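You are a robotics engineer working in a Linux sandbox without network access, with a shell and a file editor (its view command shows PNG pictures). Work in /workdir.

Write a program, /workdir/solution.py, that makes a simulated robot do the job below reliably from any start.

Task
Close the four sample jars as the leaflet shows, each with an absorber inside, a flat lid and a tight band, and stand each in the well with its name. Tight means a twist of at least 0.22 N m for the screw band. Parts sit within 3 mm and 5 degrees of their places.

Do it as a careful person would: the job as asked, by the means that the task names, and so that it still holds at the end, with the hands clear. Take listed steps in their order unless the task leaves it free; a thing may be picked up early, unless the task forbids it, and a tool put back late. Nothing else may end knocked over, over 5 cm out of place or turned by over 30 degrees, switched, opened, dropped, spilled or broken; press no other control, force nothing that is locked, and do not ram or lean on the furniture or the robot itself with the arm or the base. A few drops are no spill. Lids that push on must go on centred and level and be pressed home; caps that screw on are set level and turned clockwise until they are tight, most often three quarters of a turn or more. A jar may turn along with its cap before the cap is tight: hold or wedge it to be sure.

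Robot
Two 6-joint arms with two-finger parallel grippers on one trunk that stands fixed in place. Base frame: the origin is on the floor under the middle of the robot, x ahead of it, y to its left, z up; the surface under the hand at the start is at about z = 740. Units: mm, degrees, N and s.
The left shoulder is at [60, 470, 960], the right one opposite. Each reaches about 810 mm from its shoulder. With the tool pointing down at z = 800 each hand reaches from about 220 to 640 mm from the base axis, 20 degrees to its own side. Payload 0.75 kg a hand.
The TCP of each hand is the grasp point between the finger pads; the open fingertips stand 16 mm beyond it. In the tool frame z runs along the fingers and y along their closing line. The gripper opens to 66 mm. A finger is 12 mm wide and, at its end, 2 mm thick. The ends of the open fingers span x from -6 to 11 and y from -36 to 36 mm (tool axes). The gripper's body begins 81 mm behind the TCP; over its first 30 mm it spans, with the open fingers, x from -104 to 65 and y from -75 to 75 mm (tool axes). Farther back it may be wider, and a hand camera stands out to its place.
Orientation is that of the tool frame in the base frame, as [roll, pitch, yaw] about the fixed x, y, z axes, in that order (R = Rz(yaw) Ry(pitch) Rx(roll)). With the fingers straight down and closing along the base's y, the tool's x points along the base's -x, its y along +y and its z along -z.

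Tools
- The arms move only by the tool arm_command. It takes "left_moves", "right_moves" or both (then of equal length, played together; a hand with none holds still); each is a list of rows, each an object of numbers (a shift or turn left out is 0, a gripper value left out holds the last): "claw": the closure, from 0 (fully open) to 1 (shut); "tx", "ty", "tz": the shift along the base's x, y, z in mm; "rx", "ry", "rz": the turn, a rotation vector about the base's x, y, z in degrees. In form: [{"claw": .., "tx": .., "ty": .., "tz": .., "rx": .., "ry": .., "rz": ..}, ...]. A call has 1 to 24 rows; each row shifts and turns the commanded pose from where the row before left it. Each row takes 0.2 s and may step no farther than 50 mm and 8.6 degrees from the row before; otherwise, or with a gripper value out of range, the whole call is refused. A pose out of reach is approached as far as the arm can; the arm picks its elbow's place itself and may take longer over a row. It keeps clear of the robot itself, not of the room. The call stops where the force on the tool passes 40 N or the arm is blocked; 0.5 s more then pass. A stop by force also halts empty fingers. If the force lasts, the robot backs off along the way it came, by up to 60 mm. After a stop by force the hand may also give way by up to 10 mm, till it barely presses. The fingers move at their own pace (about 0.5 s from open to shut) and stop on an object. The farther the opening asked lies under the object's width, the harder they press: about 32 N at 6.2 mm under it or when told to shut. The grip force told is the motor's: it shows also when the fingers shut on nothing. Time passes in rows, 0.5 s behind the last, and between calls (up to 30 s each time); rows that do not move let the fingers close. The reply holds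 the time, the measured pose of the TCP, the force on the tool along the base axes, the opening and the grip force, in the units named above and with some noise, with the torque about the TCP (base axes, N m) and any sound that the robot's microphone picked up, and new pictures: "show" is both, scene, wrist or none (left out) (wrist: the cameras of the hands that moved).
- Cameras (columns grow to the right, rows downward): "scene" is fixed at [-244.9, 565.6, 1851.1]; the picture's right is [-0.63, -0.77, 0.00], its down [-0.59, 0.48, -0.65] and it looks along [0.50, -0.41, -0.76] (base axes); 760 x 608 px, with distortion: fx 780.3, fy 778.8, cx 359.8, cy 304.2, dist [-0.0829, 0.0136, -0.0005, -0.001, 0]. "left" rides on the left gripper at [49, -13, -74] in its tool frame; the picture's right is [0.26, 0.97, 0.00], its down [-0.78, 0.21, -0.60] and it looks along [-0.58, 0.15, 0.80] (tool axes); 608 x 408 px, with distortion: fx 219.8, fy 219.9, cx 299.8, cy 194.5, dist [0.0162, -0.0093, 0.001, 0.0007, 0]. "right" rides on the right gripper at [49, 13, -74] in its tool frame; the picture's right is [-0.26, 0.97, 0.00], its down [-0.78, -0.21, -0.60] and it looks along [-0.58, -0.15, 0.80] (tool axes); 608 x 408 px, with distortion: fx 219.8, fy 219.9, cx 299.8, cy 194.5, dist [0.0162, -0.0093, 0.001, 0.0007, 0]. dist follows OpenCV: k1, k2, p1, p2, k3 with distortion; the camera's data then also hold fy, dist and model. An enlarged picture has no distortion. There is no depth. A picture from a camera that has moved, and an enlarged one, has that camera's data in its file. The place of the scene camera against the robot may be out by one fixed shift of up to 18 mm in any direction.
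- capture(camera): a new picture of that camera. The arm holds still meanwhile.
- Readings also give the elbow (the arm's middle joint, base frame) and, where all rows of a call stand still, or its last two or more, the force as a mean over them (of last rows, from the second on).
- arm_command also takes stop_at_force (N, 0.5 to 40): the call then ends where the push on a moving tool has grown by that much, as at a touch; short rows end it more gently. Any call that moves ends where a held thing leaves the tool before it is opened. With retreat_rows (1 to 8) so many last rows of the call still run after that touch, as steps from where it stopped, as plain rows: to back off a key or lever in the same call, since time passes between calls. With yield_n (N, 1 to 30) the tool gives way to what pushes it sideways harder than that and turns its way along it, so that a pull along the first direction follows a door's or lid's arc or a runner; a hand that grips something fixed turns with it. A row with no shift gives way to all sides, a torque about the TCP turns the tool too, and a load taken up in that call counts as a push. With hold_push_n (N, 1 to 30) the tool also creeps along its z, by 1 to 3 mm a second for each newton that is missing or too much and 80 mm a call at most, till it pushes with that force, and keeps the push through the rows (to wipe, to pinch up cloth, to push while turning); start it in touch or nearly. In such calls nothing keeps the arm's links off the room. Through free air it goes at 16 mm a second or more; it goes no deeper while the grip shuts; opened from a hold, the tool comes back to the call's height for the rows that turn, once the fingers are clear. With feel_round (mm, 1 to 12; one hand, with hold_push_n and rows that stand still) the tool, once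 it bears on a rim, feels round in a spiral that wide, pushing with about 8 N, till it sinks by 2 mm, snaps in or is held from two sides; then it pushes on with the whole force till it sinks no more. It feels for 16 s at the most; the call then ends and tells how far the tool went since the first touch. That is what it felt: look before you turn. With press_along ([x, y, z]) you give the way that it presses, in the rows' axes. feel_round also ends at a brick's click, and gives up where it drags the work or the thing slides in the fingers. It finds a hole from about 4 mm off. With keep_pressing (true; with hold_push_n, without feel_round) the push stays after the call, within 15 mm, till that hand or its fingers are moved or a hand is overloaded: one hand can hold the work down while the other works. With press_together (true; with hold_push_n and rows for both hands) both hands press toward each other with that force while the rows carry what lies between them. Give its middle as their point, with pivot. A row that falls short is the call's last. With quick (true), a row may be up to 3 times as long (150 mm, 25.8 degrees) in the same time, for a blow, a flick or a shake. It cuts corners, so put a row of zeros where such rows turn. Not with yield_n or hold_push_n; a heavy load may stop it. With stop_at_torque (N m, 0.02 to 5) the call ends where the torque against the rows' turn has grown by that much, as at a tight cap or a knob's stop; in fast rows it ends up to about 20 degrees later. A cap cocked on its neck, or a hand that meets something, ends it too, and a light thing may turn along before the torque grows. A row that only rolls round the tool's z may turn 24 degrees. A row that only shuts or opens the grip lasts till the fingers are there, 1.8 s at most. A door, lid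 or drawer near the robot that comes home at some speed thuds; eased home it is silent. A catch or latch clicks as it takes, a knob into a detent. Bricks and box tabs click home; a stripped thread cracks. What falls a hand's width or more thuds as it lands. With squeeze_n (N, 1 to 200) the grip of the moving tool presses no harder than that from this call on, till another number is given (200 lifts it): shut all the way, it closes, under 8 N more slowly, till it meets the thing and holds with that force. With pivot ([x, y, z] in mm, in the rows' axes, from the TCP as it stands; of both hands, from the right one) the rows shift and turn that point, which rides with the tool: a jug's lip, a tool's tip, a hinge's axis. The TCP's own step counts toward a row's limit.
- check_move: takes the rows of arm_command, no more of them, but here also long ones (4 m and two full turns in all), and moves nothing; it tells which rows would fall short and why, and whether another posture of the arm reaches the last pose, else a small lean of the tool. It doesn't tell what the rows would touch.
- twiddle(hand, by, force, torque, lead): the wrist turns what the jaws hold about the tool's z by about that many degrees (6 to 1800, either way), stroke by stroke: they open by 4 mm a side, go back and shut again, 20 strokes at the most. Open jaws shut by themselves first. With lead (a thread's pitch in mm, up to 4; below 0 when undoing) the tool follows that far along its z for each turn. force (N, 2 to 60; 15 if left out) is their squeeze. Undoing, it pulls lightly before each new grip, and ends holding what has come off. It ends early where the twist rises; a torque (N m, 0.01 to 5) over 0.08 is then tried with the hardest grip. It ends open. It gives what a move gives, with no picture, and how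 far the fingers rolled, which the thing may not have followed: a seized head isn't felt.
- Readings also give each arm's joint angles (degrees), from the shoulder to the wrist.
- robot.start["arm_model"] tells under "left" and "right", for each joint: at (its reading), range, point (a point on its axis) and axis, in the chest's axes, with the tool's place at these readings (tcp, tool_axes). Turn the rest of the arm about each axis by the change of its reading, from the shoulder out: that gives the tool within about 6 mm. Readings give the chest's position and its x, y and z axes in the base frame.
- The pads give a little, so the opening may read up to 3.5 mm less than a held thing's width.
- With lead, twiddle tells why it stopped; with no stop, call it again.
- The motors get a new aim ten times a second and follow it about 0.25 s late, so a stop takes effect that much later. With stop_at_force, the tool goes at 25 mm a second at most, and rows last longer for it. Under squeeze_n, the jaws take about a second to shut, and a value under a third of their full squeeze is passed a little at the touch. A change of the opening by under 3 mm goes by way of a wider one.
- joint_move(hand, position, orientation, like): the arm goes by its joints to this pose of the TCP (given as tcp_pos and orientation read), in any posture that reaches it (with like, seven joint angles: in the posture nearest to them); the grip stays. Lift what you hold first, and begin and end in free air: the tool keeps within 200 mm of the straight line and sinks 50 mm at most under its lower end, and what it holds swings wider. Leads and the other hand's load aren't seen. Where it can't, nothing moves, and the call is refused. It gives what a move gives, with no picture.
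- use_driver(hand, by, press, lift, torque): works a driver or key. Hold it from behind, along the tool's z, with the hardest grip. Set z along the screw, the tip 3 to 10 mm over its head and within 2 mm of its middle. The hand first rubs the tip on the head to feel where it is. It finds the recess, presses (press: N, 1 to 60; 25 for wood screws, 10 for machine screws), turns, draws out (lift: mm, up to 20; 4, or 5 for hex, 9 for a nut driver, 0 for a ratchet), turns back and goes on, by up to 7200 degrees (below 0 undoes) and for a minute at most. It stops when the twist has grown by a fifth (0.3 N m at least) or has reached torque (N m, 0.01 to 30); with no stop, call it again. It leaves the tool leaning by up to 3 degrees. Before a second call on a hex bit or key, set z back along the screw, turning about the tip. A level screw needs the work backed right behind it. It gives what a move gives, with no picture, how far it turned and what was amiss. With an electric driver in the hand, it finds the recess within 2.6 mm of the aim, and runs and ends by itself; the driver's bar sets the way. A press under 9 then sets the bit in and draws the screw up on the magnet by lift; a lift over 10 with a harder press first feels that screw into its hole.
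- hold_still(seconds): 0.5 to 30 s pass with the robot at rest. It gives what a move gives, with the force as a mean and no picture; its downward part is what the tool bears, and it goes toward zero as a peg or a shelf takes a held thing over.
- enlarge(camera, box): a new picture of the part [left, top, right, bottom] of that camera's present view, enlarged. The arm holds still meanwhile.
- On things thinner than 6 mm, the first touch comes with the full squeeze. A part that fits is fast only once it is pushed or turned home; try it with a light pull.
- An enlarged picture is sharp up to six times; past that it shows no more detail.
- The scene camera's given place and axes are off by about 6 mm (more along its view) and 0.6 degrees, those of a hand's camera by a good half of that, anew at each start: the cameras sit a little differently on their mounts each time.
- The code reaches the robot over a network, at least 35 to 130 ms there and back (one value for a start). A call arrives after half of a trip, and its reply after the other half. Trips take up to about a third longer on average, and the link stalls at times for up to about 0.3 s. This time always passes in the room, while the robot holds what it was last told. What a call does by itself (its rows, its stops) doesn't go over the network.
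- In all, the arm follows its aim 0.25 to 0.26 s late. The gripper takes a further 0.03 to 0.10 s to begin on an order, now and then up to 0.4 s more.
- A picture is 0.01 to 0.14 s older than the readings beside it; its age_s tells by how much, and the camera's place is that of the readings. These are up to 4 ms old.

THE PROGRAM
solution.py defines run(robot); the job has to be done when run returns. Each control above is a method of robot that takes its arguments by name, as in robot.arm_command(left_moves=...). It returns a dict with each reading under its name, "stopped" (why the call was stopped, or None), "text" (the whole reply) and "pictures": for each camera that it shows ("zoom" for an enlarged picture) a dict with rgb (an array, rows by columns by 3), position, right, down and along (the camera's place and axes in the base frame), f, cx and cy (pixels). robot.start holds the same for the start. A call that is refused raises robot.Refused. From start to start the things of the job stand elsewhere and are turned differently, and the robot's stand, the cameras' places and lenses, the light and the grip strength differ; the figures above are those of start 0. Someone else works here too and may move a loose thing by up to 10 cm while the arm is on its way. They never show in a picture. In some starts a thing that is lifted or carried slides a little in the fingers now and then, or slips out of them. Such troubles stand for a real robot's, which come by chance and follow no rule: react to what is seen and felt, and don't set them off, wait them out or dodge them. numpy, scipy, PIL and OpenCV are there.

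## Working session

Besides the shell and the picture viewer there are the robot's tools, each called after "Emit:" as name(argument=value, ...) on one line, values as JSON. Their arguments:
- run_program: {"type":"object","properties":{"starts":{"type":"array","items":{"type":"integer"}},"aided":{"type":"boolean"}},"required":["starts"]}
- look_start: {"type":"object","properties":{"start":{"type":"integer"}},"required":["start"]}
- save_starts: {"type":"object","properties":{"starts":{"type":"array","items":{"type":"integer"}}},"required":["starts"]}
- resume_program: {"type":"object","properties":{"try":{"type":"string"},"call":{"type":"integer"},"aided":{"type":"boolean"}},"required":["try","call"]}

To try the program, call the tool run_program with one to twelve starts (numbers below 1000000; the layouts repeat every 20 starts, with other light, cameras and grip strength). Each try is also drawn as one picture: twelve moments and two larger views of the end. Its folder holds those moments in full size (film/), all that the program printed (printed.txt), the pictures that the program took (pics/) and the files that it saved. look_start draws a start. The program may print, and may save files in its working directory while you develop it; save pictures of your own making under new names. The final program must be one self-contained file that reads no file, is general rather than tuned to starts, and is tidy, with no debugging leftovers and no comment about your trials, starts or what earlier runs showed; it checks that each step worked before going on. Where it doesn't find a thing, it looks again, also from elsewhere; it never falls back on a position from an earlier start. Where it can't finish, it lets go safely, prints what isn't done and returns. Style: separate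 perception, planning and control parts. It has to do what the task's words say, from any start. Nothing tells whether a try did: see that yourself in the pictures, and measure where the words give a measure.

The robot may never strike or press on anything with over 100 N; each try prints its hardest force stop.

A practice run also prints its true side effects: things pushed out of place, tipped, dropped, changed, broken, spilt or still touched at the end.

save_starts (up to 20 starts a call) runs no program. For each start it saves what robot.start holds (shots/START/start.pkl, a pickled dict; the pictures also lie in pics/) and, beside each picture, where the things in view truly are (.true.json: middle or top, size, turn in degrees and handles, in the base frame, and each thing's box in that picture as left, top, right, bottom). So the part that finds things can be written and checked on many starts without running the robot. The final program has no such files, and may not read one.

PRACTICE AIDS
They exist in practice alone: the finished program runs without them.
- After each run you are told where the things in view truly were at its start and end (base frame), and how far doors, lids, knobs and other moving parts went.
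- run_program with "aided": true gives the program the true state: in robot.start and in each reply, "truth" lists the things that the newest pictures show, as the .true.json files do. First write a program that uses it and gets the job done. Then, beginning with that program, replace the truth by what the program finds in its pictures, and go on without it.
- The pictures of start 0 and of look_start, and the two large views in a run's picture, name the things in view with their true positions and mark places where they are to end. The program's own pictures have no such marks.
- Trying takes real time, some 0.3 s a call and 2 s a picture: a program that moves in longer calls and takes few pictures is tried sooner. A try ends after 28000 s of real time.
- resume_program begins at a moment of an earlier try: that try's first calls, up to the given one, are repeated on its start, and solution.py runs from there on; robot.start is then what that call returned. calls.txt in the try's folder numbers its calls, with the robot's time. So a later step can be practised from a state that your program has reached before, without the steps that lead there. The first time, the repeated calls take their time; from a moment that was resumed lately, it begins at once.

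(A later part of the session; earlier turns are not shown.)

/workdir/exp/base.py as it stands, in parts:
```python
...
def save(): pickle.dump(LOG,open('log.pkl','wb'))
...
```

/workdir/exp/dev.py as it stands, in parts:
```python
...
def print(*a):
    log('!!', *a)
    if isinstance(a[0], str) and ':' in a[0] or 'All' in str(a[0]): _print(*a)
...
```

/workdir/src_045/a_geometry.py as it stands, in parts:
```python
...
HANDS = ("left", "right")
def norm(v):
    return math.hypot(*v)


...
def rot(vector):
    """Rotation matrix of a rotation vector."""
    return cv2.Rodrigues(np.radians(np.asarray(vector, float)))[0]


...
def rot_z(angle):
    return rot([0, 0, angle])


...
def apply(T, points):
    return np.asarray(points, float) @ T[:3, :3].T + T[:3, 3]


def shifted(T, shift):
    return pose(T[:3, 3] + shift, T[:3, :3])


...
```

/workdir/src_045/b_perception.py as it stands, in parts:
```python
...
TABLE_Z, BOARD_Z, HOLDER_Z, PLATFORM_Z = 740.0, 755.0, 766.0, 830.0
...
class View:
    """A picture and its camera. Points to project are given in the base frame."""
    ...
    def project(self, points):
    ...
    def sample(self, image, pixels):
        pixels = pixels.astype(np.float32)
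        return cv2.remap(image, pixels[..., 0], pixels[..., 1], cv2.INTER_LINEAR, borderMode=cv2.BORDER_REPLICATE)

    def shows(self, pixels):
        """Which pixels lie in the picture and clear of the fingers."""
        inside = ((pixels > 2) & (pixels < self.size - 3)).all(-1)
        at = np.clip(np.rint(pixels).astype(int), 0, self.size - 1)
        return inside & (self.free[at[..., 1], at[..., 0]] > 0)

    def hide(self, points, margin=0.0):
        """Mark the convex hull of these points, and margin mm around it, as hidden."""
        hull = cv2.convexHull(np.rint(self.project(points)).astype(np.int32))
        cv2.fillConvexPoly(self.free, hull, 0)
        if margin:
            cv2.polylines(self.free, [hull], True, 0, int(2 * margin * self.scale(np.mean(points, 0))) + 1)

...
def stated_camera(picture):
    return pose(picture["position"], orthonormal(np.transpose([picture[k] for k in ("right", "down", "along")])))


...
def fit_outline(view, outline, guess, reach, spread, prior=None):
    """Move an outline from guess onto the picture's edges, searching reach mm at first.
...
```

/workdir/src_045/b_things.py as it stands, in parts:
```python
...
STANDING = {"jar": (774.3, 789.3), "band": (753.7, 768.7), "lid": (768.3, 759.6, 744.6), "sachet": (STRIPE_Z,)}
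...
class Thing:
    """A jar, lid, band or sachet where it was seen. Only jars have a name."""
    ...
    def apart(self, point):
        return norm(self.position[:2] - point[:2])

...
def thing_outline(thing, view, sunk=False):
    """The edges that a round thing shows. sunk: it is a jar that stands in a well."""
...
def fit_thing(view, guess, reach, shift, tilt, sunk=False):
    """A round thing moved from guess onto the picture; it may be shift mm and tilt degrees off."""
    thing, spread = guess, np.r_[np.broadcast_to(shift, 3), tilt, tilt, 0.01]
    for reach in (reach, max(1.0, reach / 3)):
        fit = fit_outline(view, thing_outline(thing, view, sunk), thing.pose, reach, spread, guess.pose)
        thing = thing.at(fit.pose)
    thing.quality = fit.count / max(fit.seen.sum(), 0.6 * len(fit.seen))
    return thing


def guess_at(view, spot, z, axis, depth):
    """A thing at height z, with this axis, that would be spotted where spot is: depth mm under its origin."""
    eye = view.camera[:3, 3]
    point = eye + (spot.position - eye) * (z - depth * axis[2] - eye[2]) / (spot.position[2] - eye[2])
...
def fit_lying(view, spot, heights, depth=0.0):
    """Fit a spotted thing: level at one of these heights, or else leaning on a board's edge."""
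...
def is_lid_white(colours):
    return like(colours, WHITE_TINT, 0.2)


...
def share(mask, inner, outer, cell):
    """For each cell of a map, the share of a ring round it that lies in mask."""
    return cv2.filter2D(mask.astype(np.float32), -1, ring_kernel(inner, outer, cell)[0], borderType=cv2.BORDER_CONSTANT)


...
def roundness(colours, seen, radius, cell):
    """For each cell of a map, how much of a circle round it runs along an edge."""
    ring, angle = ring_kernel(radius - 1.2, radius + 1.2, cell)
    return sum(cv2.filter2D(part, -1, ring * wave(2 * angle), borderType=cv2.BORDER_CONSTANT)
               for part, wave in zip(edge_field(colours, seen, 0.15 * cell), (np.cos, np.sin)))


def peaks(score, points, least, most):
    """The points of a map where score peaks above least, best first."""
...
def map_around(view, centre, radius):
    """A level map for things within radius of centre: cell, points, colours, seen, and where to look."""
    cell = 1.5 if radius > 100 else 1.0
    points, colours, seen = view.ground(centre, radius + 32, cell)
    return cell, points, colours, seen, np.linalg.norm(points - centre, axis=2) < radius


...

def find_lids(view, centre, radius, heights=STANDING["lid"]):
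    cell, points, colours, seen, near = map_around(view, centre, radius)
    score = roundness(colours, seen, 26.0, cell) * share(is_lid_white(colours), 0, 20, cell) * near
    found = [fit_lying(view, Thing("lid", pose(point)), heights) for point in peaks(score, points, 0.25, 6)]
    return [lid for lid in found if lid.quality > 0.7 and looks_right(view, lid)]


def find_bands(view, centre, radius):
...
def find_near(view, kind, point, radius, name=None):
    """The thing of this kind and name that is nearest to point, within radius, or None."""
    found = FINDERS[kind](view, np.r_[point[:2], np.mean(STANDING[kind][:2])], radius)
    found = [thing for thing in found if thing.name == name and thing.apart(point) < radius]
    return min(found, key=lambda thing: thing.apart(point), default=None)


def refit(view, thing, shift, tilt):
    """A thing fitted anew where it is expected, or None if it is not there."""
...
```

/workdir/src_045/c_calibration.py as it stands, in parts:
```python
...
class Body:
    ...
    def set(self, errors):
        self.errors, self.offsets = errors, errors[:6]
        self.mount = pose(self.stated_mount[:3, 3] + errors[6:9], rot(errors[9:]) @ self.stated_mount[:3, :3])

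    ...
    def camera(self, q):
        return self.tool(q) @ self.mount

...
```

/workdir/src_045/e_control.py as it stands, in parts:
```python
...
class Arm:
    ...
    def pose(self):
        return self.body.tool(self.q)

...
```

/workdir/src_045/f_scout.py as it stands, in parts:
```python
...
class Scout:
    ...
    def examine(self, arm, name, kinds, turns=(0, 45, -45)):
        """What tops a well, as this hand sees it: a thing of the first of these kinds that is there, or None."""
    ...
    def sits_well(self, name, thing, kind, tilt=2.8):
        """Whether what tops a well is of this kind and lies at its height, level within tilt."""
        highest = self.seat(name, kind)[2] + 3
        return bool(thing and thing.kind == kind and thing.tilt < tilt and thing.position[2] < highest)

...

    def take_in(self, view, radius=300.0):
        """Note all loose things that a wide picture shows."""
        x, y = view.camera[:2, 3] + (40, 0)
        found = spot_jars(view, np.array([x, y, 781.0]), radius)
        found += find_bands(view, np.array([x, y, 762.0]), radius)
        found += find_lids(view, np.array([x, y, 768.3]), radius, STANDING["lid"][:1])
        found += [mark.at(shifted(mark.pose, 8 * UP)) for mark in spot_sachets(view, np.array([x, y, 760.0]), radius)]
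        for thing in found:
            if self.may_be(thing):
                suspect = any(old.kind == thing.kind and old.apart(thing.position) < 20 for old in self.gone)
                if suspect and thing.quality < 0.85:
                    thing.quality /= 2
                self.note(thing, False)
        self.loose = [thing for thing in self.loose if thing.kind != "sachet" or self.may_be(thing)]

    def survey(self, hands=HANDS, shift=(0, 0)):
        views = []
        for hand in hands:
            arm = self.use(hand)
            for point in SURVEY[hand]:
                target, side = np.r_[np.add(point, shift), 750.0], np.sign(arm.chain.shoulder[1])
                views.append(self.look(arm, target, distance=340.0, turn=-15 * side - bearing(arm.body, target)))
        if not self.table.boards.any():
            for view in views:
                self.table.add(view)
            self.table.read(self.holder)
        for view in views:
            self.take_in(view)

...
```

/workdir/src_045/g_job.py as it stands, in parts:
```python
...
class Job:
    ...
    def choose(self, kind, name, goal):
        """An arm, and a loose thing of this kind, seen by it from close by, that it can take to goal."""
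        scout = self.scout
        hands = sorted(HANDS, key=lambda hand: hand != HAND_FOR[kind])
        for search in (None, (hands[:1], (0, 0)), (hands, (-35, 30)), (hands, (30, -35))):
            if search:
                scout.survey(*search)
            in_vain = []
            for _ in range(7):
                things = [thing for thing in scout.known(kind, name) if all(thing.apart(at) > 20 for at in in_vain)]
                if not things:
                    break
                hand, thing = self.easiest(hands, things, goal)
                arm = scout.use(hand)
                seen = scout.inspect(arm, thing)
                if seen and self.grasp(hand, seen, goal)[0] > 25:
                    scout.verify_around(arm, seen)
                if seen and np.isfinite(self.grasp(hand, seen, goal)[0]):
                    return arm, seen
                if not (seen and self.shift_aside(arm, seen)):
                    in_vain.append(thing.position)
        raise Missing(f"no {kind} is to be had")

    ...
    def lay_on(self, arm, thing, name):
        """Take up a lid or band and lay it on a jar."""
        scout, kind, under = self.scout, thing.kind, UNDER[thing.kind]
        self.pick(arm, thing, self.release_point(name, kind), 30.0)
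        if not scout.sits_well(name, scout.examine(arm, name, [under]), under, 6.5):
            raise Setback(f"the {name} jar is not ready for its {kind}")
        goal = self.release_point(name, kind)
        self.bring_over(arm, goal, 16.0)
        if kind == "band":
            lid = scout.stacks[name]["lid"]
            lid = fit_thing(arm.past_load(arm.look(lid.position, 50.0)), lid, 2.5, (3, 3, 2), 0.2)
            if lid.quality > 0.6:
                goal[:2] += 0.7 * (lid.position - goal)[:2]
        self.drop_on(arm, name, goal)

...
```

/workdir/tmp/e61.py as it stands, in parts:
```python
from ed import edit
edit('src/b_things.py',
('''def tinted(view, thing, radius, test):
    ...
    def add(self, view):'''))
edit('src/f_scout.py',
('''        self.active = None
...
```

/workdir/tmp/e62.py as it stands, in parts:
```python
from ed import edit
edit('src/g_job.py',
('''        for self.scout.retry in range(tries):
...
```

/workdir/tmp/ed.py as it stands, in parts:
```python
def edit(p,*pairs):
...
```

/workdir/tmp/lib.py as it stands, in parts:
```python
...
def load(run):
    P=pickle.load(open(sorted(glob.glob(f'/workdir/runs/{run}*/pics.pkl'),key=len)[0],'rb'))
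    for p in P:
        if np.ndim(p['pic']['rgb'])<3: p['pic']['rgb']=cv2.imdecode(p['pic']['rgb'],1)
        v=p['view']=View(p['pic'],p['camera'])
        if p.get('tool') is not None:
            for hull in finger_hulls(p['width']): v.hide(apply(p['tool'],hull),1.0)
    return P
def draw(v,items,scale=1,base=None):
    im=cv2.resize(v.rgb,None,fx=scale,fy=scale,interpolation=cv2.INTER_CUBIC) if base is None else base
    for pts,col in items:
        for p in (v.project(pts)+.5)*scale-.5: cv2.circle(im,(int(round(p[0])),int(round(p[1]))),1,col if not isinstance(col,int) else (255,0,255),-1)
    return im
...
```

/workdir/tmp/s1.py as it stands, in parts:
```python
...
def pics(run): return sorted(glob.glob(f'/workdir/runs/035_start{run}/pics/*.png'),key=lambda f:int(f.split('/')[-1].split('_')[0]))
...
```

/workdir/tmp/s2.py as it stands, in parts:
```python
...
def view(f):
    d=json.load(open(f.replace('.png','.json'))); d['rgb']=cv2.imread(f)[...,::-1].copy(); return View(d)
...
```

View /workdir/tmp/m218b.png

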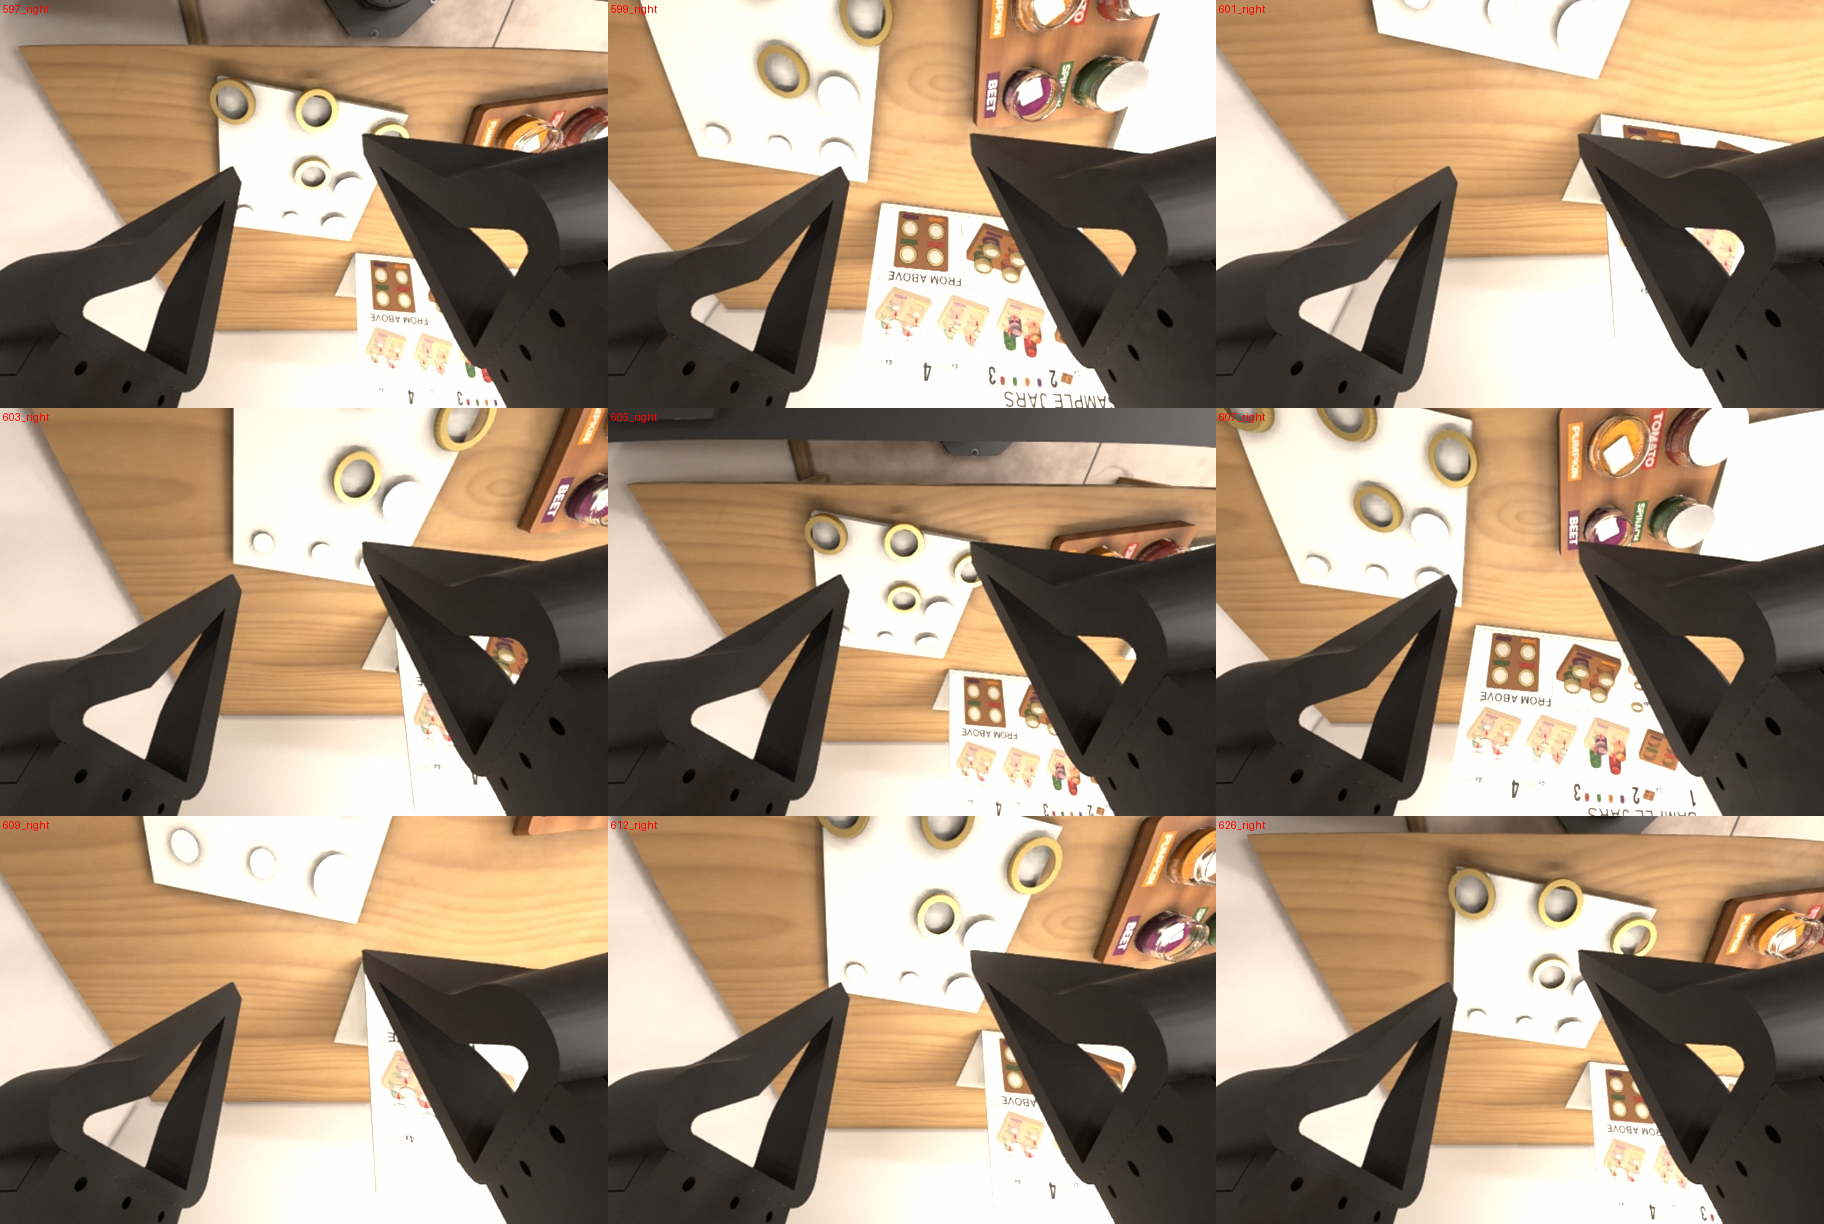

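```bash
cd /workdir/tmp && cat > t218.py <<'E'
from lib import *
from PIL import Image
def ld(run,n):
    p=json.load(open(f'/workdir/runs/{run}/pics/{n}.json')); p['rgb']=np.array(Image.open(f'/workdir/runs/{run}/pics/{n}.png').convert('RGB')); return p
truth=np.array([[345,-157,768.7],[299,-268,768.7],[289,-382,768.7]])
from scipy.optimize import least_squares
def mk(n,c=np.zeros(3)):
    p=ld('045_start218',n); v=View(p,stated_camera(p)@pose(R=rot(c)))
    dark=cv2.dilate(cv2.morphologyEx((v.rgb.max(2)<85).astype(np.uint8),cv2.MORPH_OPEN,np.ones((7,7))),np.ones((7,7)))
    v.free[dark>0]=0
    return v
def corr():
    obs=[]
    for n in ('597_right','605_right','626_right','607_right','612_right'):
        v=mk(n)
        for b in find_bands(v,np.array([350,-260,762.]),200):
            t=truth[np.argmin([b.apart(t) for t in truth])]
            if b.apart(t)<40: obs.append((n,v.project(b.position),t))
    P={n:ld('045_start218',n) for n in set(o[0] for o in obs)}
    def res(c):
        V={n:View(p,stated_camera(p)@pose(R=rot(c))) for n,p in P.items()}
        return np.concatenate([V[n].project(t)-px for n,px,t in obs])
    r=least_squares(res,np.zeros(3),diff_step=None,loss='soft_l1'); print(len(obs),r.x,np.abs(r.fun).mean()); return r.x
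if __name__=='__main__':
    c=corr(); np.save('c218.npy',c)
    for n in "060_right 063_right 065_right 068_right 597_right 599_right 601_right 603_right 605_right 607_right 609_right 612_right 626_right 628_right 630_right 633_right".split():
        v=mk(n,c); x,y=v.camera[:2,3]+(40,0); centre=np.array([x,y,768.3])
        cell, points, colours, seen, near = map_around(v, centre, 300)
        score = roundness(colours, seen, 26.0, cell) * share(is_lid_white(colours), 0, 20, cell) * near
        out=[]
        for pt in peaks(score,points,0.15,8):
            l=fit_lying(v,Thing('lid',pose(pt)),STANDING['lid'][:1]); s=score.flat[np.linalg.norm(points-pt,axis=2).argmin()]
            out.append(f"({l.position[0]:.0f},{l.position[1]:.0f}) s{s:.2f} q{l.quality:.2f}")
        print(n,' '.join(out))
E
python t218.py; sed -n '175,215p' ../src/b_perception.py
```

```text
11 [ 1.16  0.74 -1.46] 1.2605979181856488
060_right (287,-383) s0.79 q0.40 (398,-269) s0.78 q0.57 (297,-275) s0.75 q0.52 (485,-394) s0.53 q0.91 (491,-309) s0.43 q0.28 (506,-223) s0.41 q0.27 (339,-166) s0.40 q0.43 (420,-209) s0.39 q0.27
063_right (402,-267) s0.80 q0.39 (486,-391) s0.76 q0.93 (502,-304) s0.72 q0.78 (348,-155) s0.50 q0.59 (431,-200) s0.46 q0.53 (512,-216) s0.39 q0.23 (534,-196) s0.31 q0.31 (651,-5) s0.30 q0.40
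065_right (765,-171) s0.30 q0.34 (539,-209) s0.29 q0.20 (489,-395) s0.25 q0.32 (516,-225) s0.22 q0.09 (635,-151) s0.22 q0.43 (741,-427) s0.22 q0.20 (527,-276) s0.21 q0.20 (501,-421) s0.20 q0.31
068_right (406,-276) s0.77 q0.47 (487,-395) s0.54 q0.59 (425,-214) s0.41 q0.22 (348,-169) s0.40 q0.51 (496,-314) s0.38 q0.18 (374,-225) s0.26 q0.19 (496,-422) s0.25 q0.31 (428,-403) s0.25 q0.19
597_right (398,-269) s0.79 q0.56 (287,-383) s0.79 q0.42 (296,-269) s0.74 q0.50 (505,-223) s0.43 q0.29 (419,-209) s0.40 q0.28 (526,-207) s0.32 q0.27 (198,-93) s0.29 q0.36 (200,-43) s0.29 q0.40
599_right (403,-268) s0.79 q0.34 (431,-201) s0.56 q0.61 (421,44) s0.52 q0.56 (348,-156) s0.51 q0.61 (415,159) s0.49 q0.48 (512,-219) s0.43 q0.43 (480,-398) s0.31 q0.30 (334,36) s0.30 q0.58
601_right (765,-170) s0.29 q0.35 (641,-151) s0.29 q0.67 (539,-209) s0.29 q0.20 (516,-226) s0.25 q0.06 (526,-279) s0.22 q0.11 (514,-350) s0.21 q0.28 (483,-396) s0.21 q0.00 (510,-419) s0.18 q0.29
603_right (402,-273) s0.75 q0.45 (431,-207) s0.48 q0.55 (348,-168) s0.40 q0.57 (498,-395) s0.31 q0.27 (512,-309) s0.27 q0.21 (520,-280) s0.22 q0.24 (441,-405) s0.22 q0.17 (507,-353) s0.22 q0.20
605_right (393,-269) s0.81 q0.51 (287,-381) s0.77 q0.45 (295,-267) s0.72 q0.53 (504,-221) s0.44 q0.32 (418,-206) s0.40 q0.31 (341,-160) s0.39 q0.60 (197,-68) s0.34 q0.36 (200,-19) s0.32 q0.33
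607_right (344,-157) s0.82 q0.35 (402,-267) s0.77 q0.36 (431,-200) s0.55 q0.60 (421,156) s0.52 q0.43 (320,140) s0.48 q0.47 (332,43) s0.46 q0.74 (301,-264) s0.41 q0.58 (510,-215) s0.38 q0.52
609_right (516,-225) s0.44 q0.14 (486,-390) s0.36 q0.00 (766,-167) s0.31 q0.31 (539,-207) s0.30 q0.21 (512,-304) s0.30 q0.14 (739,-163) s0.27 q0.27 (514,-349) s0.24 q0.20 (527,-275) s0.21 q0.22
612_right (402,-277) s0.71 q0.50 (344,-166) s0.69 q0.36 (421,-208) s0.50 q0.29 (510,-227) s0.44 q0.20 (302,-268) s0.42 q0.41 (498,-393) s0.29 q0.44 (292,-383) s0.28 q0.36 (628,-159) s0.28 q0.45
626_right (398,-271) s0.78 q0.55 (286,-383) s0.78 q0.42 (297,-271) s0.77 q0.50 (344,-167) s0.52 q0.52 (506,-227) s0.39 q0.25 (309,-217) s0.32 q0.30 (527,-211) s0.31 q0.25 (490,-395) s0.29 q0.11
628_right (402,-268) s0.81 q0.37 (432,-201) s0.53 q0.56 (421,45) s0.44 q0.46 (513,-217) s0.40 q0.24 (413,152) s0.32 q0.53 (497,-392) s0.32 q0.22 (535,-199) s0.32 q0.27 (732,-152) s0.31 q0.32
630_right (641,-159) s0.29 q0.37 (540,-212) s0.28 q0.32 (766,-182) s0.21 q0.38 (527,-282) s0.16 q0.18 (520,-232) s0.16 q0.00
633_right (405,-278) s0.78 q0.47 (426,-216) s0.42 q0.22 (498,-422) s0.25 q0.29 (493,-209) s0.24 q0.24 (443,-408) s0.21 q0.20 (488,-389) s0.21 q0.12 (456,-259) s0.20 q0.17 (512,-313) s0.20 q0.19

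def fit_outline(view, outline, guess, reach, spread, prior=None):
    """Move an outline from guess onto the picture's edges, searching reach mm at first.

    spread: how far the pose may be expected from prior (the guess if left out), as shifts
    along and turns about the base's axes.
    """
    T, prior = guess.copy(), guess if prior is None else prior
    stiffness = np.diag(0.5 / np.asarray(spread, float) ** 2)
    fine = max(1.2, 0.4 * view.scale(T[:3, 3]))  # pixels within which an edge bears the outline out
    first, last = max(reach * view.scale(T[:3, 3]), 1.7 * fine), 1.7 * fine
    for reach in np.geomspace(first, last, int(np.log(first / last) / 0.4) + 2):
        hits, across, strength, seen = find_edges(view, outline, T, reach)
        for round_ in range(5):
            points = apply(T, outline[:, :3])
            error = ((hits - view.project(points)) * across).sum(1)
            local = view.local(points)
            depth = np.maximum(local[:, 2:], 10.0)
            slope = across * view.focal / depth
            slope = np.c_[slope, -(slope * local[:, :2]).sum(1, keepdims=True) / depth] @ view.camera[:3, :3].T
            J = np.c_[slope, np.radians(np.cross(points - T[:3, 3], slope))]
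            weight = strength / (1 + (error / max(0.5 * reach * 0.72 ** round_, 0.6 * fine)) ** 2) ** 2
            weight = weight * 0.25 / max(1.0, reach / 4) ** 2
            information = J.T @ (J * weight[:, None])
            back = np.r_[prior[:3, 3] - T[:3, 3], rotvec(prior[:3, :3] @ T[:3, :3].T)]
            change = np.linalg.solve(information + stiffness, J.T @ (weight * error) + stiffness @ back)
            T = pose(T[:3, 3] + change[:3], rot(change[3:]) @ T[:3, :3])
    return Fit(T, information, seen, (np.abs(error) < fine) & (strength > 0.3))


def label_template(yaw, cell):
    """What the four labels add to the colour of the wood round them, for a holder turned by yaw."""
    steps = np.arange(-int(110 / cell), int(110 / cell) + 1) * cell
    x, y = np.moveaxis(np.stack(np.meshgrid(steps, steps), -1) @ rot_z(yaw)[:2, :2], -1, 0)
    template = np.zeros(x.shape + (2,), np.float32)
    for name, (wx, wy) in WELLS.items():
        dx, dy = np.abs(x - wx) - LABEL_SIZE[0] / 2, np.abs(y - wy + LABEL_BELOW) - LABEL_SIZE[1] / 2
        label = (dx < 0) & (dy < 0)
        around = (dx < 8) & (dy < 10) & ~label
        colour = unit(chroma(np.array(LABEL_STEP[name])))
        template[label] += colour / label.sum()
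```

```bash
cd /workdir && python - <<'E'
from PIL import Image, ImageDraw
names="884_zoom 887_zoom 892_zoom 915_zoom 920_zoom 929_zoom 932_zoom 935_zoom 956_zoom 961_zoom 968_zoom 972_zoom 975_zoom 994_zoom 999_zoom 1006_zoom 1010_zoom 1014_zoom 1035_zoom 1039_zoom 1040_zoom 1056_zoom 1062_zoom 1067_zoom".split()
W=Image.new('RGB',(6*320,4*220))
for i,n in enumerate(names):
    im=Image.open(f'runs/045_start203/pics/{n}.png').convert('RGB'); im.thumbnail((320,220))
    ImageDraw.Draw(im).text((3,3),n,fill=(255,0,0))
    W.paste(im,(i%6*320,i//6*220))
W.save('tmp/m203.png')
E
```

```text
(no output)
```

View /workdir/tmp/m203.png

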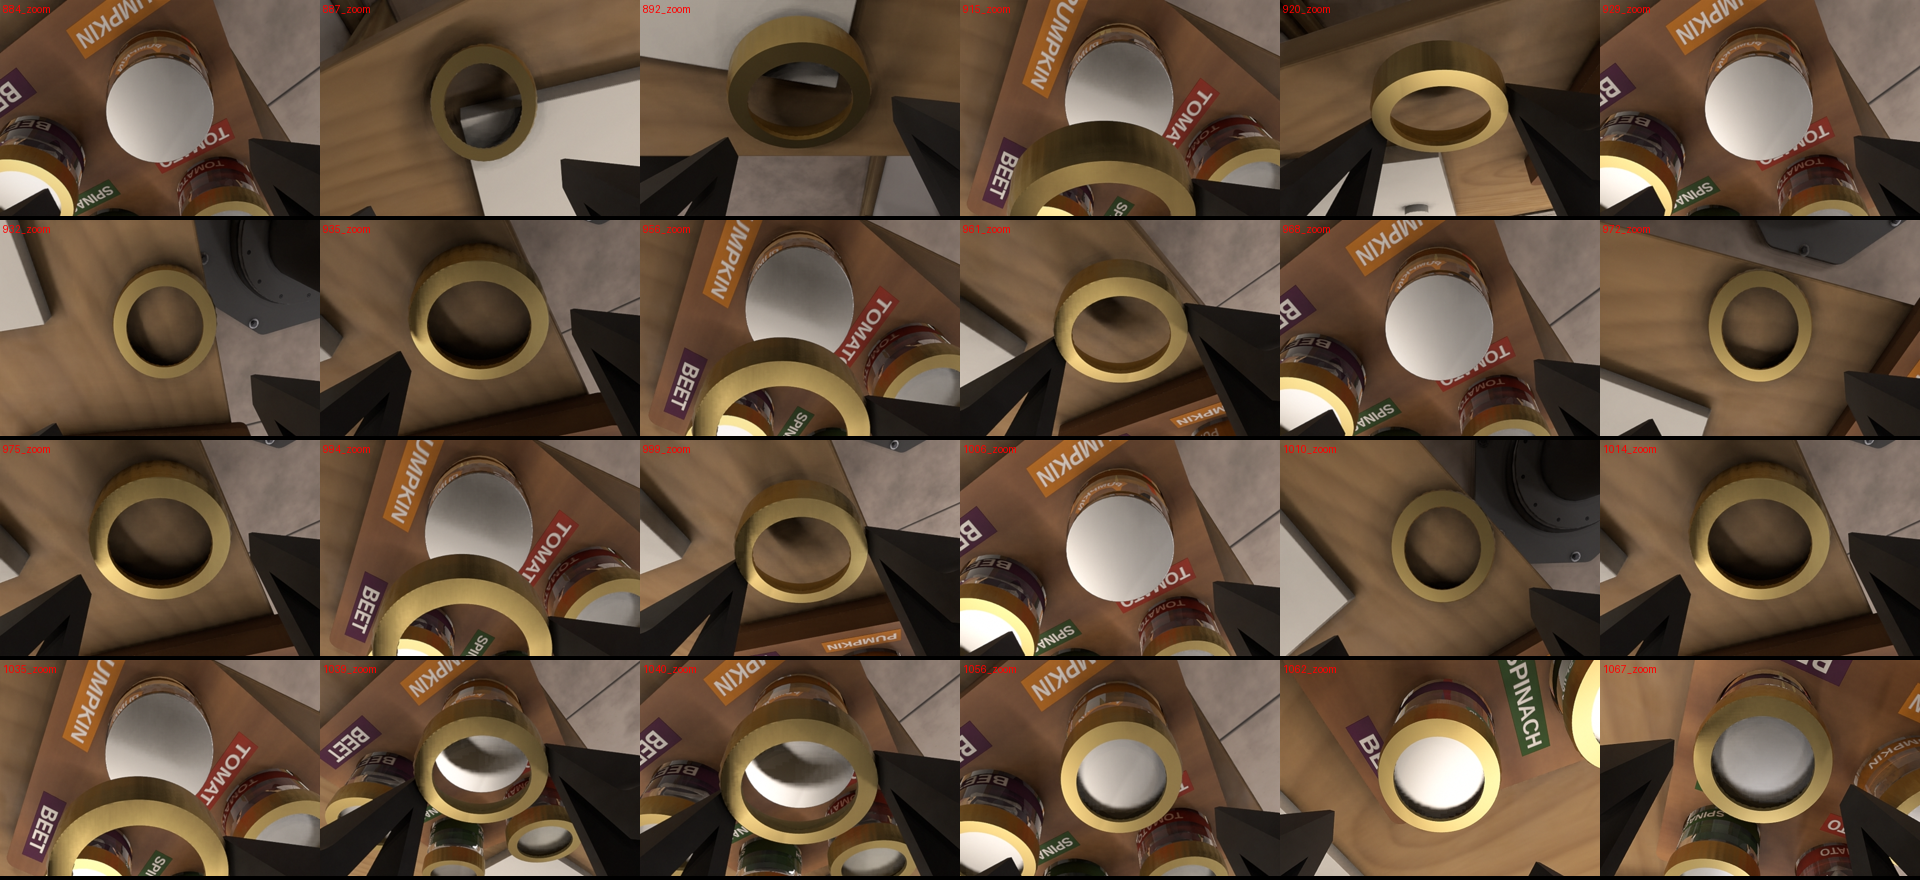

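```bash
cd /workdir/tmp && python - <<'E'
from ed import edit
edit('src/b_things.py',
 ('''    for reach in (reach, max(1.0, reach / 3)):
        fit = fit_outline(view, thing_outline(thing, view, sunk), thing.pose, reach, spread, guess.pose)
        thing = thing.at(fit.pose)
    thing.quality = fit.count / max(fit.seen.sum(), 0.6 * len(fit.seen))
    return thing
''','''    for reach in (reach, max(1.0, reach / 3)):
        outline = thing_outline(thing, view, sunk)
        fit = fit_outline(view, outline, thing.pose, reach, spread, guess.pose)
        thing = thing.at(fit.pose)
    expected = fit.seen.sum()
    if thing.kind == "lid" and thing.position[2] < HOLDER_Z + 10:  # white on a white board, its edge may be burnt out
        expected -= 0.7 * (view.burnt(apply(fit.pose, outline[:, :3])) & fit.seen & ~fit.good).sum()
    thing.quality = fit.count / max(expected, 0.6 * len(fit.seen))
    return thing
'''),
 ('def find_lids(view, centre, radius, heights=STANDING["lid"]):','def find_lids(view, centre, radius, heights=STANDING["lid"], least=0.7):'),
 ('peaks(score, points, 0.25, 6)]\n    return [lid for lid in found if lid.quality > 0.7 and','peaks(score, points, 0.25, 8)]\n    return [lid for lid in found if lid.quality > least and'))
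edit('src/b_perception.py',
 ('''    def hide(self, points, margin=0.0):''','''    def burnt(self, points):
        """Which points lie where the picture is all but pure white."""
        return self.sample(self.log, self.project(points)[None])[0, :, :2].min(-1) > np.log(258)

    def hide(self, points, margin=0.0):'''))
edit('src/f_scout.py',
 ('''    def take_in(self, view, radius=300.0):
        """Note all loose things that a wide picture shows."""''','''    def take_in(self, view, radius=300.0, faint=False):
        """Note all loose things that a wide picture shows. faint: also lids of which only a short arc shows."""'''),
 ('STANDING["lid"][:1])','STANDING["lid"][:1], 0.35 if faint else 0.7)'),
 ('def survey(self, hands=HANDS, shift=(0, 0)):','def survey(self, hands=HANDS, shift=(0, 0), faint=False):'),
 ('''        for view in views:
            self.take_in(view)''','''        for view in views:
            self.take_in(view, faint=faint)'''))
edit('src/g_job.py',
 ('scout.survey(*search)','scout.survey(*search, faint=kind == "lid")'),
 ('''        if not scout.sits_well(name, scout.examine(arm, name, [under]), under, 6.5):
''','''        sides = ((0, 45, -45), (-50,), (50,))  # the load hides a part of the rim, which can feign a tilt
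        if not any(scout.sits_well(name, scout.examine(arm, name, [under], turns), under, 6.5) for turns in sides):
'''))
E
cat > t218b.py <<'E'
from t218 import *
c=np.load('c218.npy')
for n in "060_right 063_right 068_right 597_right 599_right 601_right 603_right 605_right 607_right 609_right 612_right 626_right 628_right 630_right 633_right".split():
    v=mk(n,c); x,y=v.camera[:2,3]+(40,0); centre=np.array([x,y,768.3])
    print(n,' '.join(f"({l.position[0]:.0f},{l.position[1]:.0f}) q{l.quality:.2f}" for l in find_lids(v,centre,300,STANDING['lid'][:1],0.35)))
ims=[]
for n,at in (('467_zoom',(488,-394)),('472_zoom',(488,-394)),('517_zoom',(504,-306)),('521_zoom',(504,-306)),('530_zoom',(504,-306)),('533_zoom',(504,-306)),('541_zoom',(504,-306)),('545_zoom',(504,-306)),('555_zoom',(504,-306)),('560_zoom',(504,-306))):
    p=ld('045_start218',n)
    base=ld('045_start218','597_right')
    v=mk(n); 
    # the correction is about the physical camera's axes; a zoom's axes differ, so search widely
    l=find_near(v,'lid',np.r_[at,768.3],30)
    print(n, v.rgb[...,:].reshape(-1,3).max(0), np.percentile(v.rgb.reshape(-1,3),80,axis=0), l and (l.position,l.quality))
    if l:
        res=[refit(v,l.at(shifted(l.pose,rot_z(t)@[2.5,0,0])),(3,3,1.5),0.3) for t in range(0,360,90)]
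        print('    ',[r and (np.round(r.position-l.position,1).tolist(),round(r.quality,2)) for r in res])
        ims.append(cv2.resize(draw(v,[(apply(l.pose,thing_outline(l,v)[:,:3]),(255,0,0))]),(456,306)))
while len(ims)%4: ims.append(ims[0]*0)
Image.fromarray(np.vstack([np.hstack(ims[i:i+4]) for i in range(0,len(ims),4)])).save('f218.png')
E
python t218b.py
```

```text
060_right (398,-269) q0.74 (485,-394) q0.91 (491,-309) q0.39 (506,-223) q0.40 (420,-209) q0.38
063_right (486,-391) q0.93 (502,-304) q0.86 (431,-200) q0.79 (534,-196) q0.46 (651,-5) q0.64
068_right (487,-395) q0.82
597_right (398,-269) q0.72 (505,-223) q0.42 (419,-209) q0.38 (526,-207) q0.45 (198,-93) q0.36 (200,-43) q0.40
599_right (431,-201) q0.84 (415,159) q0.59 (512,-219) q0.56 (480,-398) q0.49
601_right (765,-170) q0.36 (641,-151) q0.75
603_right (431,-207) q0.80 (498,-395) q0.45 (512,-309) q0.35
605_right (504,-221) q0.44 (418,-206) q0.41 (341,-160) q0.60 (197,-68) q0.36
607_right (431,-200) q0.83 (421,156) q0.48 (320,140) q0.67 (510,-215) q0.52
609_right 
612_right (421,-208) q0.43 (498,-393) q0.64 (628,-159) q0.53
626_right (398,-271) q0.78 (506,-227) q0.37 (309,-217) q0.44 (527,-211) q0.42
628_right (432,-201) q0.81 (513,-217) q0.37 (413,152) q0.61 (497,-392) q0.36 (535,-199) q0.45 (732,-152) q0.53
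630_right (641,-159) q0.42 (540,-212) q0.37
633_right (498,-422) q0.49
467_zoom [255 255 255] [255. 255. 253.] (array([ 492.21, -394.6 ,  765.13]), np.float64(1.0))
     [([0.0, -0.0, -0.1], np.float64(1.0)), ([0.0, -0.0, -0.1], np.float64(1.0)), ([0.0, -0.0, -0.1], np.float64(1.0)), ([0.0, -0.0, -0.1], np.float64(1.0))]
472_zoom [255 255 255] [255. 255. 254.] (array([ 487.21, -389.91,  763.43]), np.float64(0.726027397260274))
     [([-0.1, -0.9, 0.9], np.float64(0.81)), ([-0.2, -1.0, 0.9], np.float64(0.81)), ([-0.2, -1.0, 1.0], np.float64(0.81)), ([-0.2, -1.1, 1.0], np.float64(0.79))]
517_zoom [255 255 255] [255. 254. 238.] (array([ 507.9 , -305.93,  765.21]), np.float64(1.0))
     [([0.0, 0.0, -0.1], np.float64(1.0)), ([0.0, 0.0, -0.1], np.float64(1.0)), ([0.0, 0.0, -0.1], np.float64(1.0)), ([0.0, 0.0, -0.1], np.float64(1.0))]
521_zoom [255 255 255] [255. 255. 255.] (array([ 506.15, -304.16,  766.09]), np.float64(0.8097165991902835))
     [([-0.2, -0.1, 0.4], np.float64(0.81)), ([-0.2, -0.1, 0.4], np.float64(0.8)), ([-0.3, -0.1, 0.4], np.float64(0.8)), ([-0.2, -0.1, 0.4], np.float64(0.81))]
530_zoom [255 255 255] [255. 255. 250.] (array([ 507.64, -305.48,  763.63]), np.float64(0.8555555555555555))
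     [([0.0, -0.0, -0.2], np.float64(0.86)), ([0.0, -0.0, -0.2], np.float64(0.86)), ([0.0, -0.0, -0.2], np.float64(0.86)), ([0.0, -0.0, -0.2], np.float64(0.86))]
533_zoom [255 255 255] [255. 255. 255.] None
541_zoom [255 255 255] [255. 255. 255.] (array([ 505.15, -307.95,  761.51]), np.float64(0.955794504181601))
     [([0.0, 0.1, 0.6], np.float64(0.96)), ([0.0, 0.1, 0.8], np.float64(0.96)), ([0.0, 0.1, 0.8], np.float64(0.96)), ([0.0, 0.1, 0.8], np.float64(0.96))]
545_zoom [255 255 255] [255. 255. 255.] None
555_zoom [255 255 255] [255. 255. 255.] (array([ 504.12, -307.27,  760.65]), np.float64(0.9283196239717979))
     [([0.0, 0.0, 0.1], np.float64(0.93)), ([0.0, 0.0, 0.1], np.float64(0.93)), ([0.0, -0.0, 0.1], np.float64(0.93)), ([-0.0, -0.0, 0.1], np.float64(0.94))]
560_zoom [255 255 255] [255. 255. 251.] (array([ 505.45, -305.  ,  767.84]), np.float64(0.906113537117904))
     [([0.1, 0.0, -0.1], np.float64(0.92)), ([0.1, 0.1, -0.1], np.float64(0.91)), ([0.1, 0.1, -0.1], np.float64(0.91)), ([0.0, 0.0, -0.1], np.float64(0.92))]
```

View /workdir/tmp/f218.png

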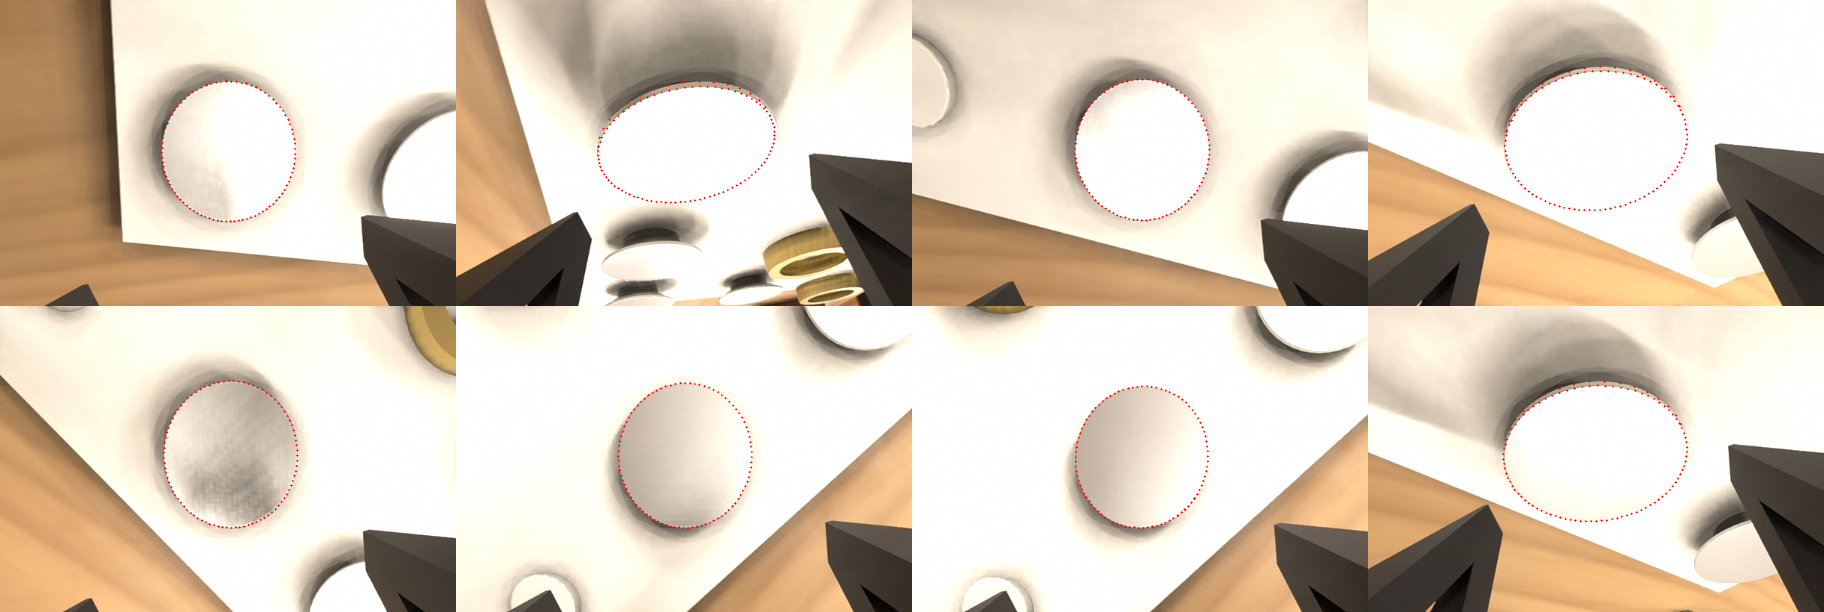

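```bash
cd /workdir/tmp && cat > t218c.py <<'E'
from t218 import *
for n in ('521_zoom','533_zoom','545_zoom'):
    v=mk(n)
    res=[refit(v,Thing('lid',pose(np.array([505.5,-304.5,767.])+rot_z(t)@[2.5,0,0])),(3,3,1.5),0.3) for t in range(0,360,90)]
    print(n,[r and (np.round(r.position,1).tolist(),round(float(r.quality),2)) for r in res])
# brightness of all cameras tried so far: median of the start picture's table
import os
for d in sorted(glob.glob('/workdir/runs/04[0-5]_start*')):
    out=[]
    for h in ('left','right'):
        f=f'{d}/pics/000_{h}.png'
        fs=sorted(glob.glob(f'{d}/pics/0[4-6]?_{h}.png'))
        if fs:
            a=np.concatenate([np.array(Image.open(f).convert('RGB'))[::4,::4].reshape(-1,3) for f in fs])
            out.append(f"{h} {100*(a.min(1)>248).mean():4.1f}")
    print(os.path.basename(d)[-3:],' '.join(out),end=' | ')
E
python t218c.py; echo; python - <<'E'
import pickle
P=pickle.load(open('/workdir/runs/043_start184/pics.pkl','rb'))
print(len(P),P[0].keys())
E
```

```text
521_zoom [([505.8, -304.3, 766.7], 0.8), ([505.8, -304.3, 766.6], 0.81), ([505.8, -304.3, 766.7], 0.79), ([505.8, -304.3, 766.6], 0.8)]
533_zoom [([506.0, -304.5, 766.6], 0.75), ([505.9, -304.6, 766.6], 0.76), ([505.9, -304.6, 766.6], 0.76), ([506.0, -304.5, 766.6], 0.75)]
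545_zoom [([505.9, -304.4, 766.7], 0.79), ([505.9, -304.4, 766.8], 0.79), ([505.9, -304.4, 766.8], 0.79), ([505.9, -304.4, 766.7], 0.79)]
120 left  0.2 right  0.5 | 121 left  1.3 right  0.4 | 122 left  0.1 right  0.4 | 123 left  1.1 right  0.4 | 124 left  0.0 right  1.4 | 125 left  0.0 right  0.0 | 126 left  7.5 right  2.2 | 131 left  0.0 right  0.0 | 132 left  0.0 right  0.6 | 134 left  0.4 right  1.3 | 137 left  1.5 right  0.0 | 138 left  0.3 right  0.2 | 127 left  1.1 right  0.1 | 128 left  0.0 right  0.4 | 129 left  0.0 right  3.5 | 130 left  0.0 right  0.0 | 133 left  0.1 right  0.1 | 135 left  0.0 right  1.4 | 136 left  0.0 right  0.0 | 139 left  0.0 right  0.1 | 142 left  5.2 right  0.0 | 143 left  0.0 right  0.5 | 151 left  0.2 right  0.0 | 154 left  0.0 right  0.0 | 140 left  0.0 right  1.3 | 141 left  0.3 right  0.7 | 144 left  0.0 right  0.0 | 145 left  0.0 right  0.8 | 146 left  0.0 right  2.8 | 147 left  0.2 right  0.0 | 148 left  0.0 right  0.5 | 149 left  0.0 right  1.8 | 150 left  0.0 right  0.5 | 162 left  2.0 right  0.1 | 174 left  0.2 right  0.2 | 176 left  0.2 right  0.5 | 152 left  1.6 right  3.2 | 153 left  0.3 right  1.6 | 155 left  0.0 right  0.2 | 157 left  0.0 right  0.2 | 158 left  0.0 right  0.0 | 159 left  0.0 right  0.0 | 163 left  0.0 right  0.1 | 166 left  1.9 right  0.2 | 171 left  0.1 right  1.3 | 182 left  0.0 right  0.6 | 184 left  0.0 right  0.8 | 193 left  0.1 right  2.6 | 157  | 200 left  0.4 right  2.8 | 201 left  0.6 right  0.0 | 203 left  0.0 right  0.3 | 205 left  0.0 right  0.0 | 207 left  0.2 right  0.0 | 209 left  0.5 right  0.1 | 211 left  0.1 right  0.2 | 212 left  4.0 right  0.0 | 214 left  0.4 right  1.7 | 216 left  0.0 right  0.2 | 217 left  0.0 right  0.9 | 218 left  0.0 right 17.4 | 
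214 dict_keys(['tag', 'hand', 'pic', 'camera', 'tool', 'width', 'q', 'truth', 'target', 'held'])
```

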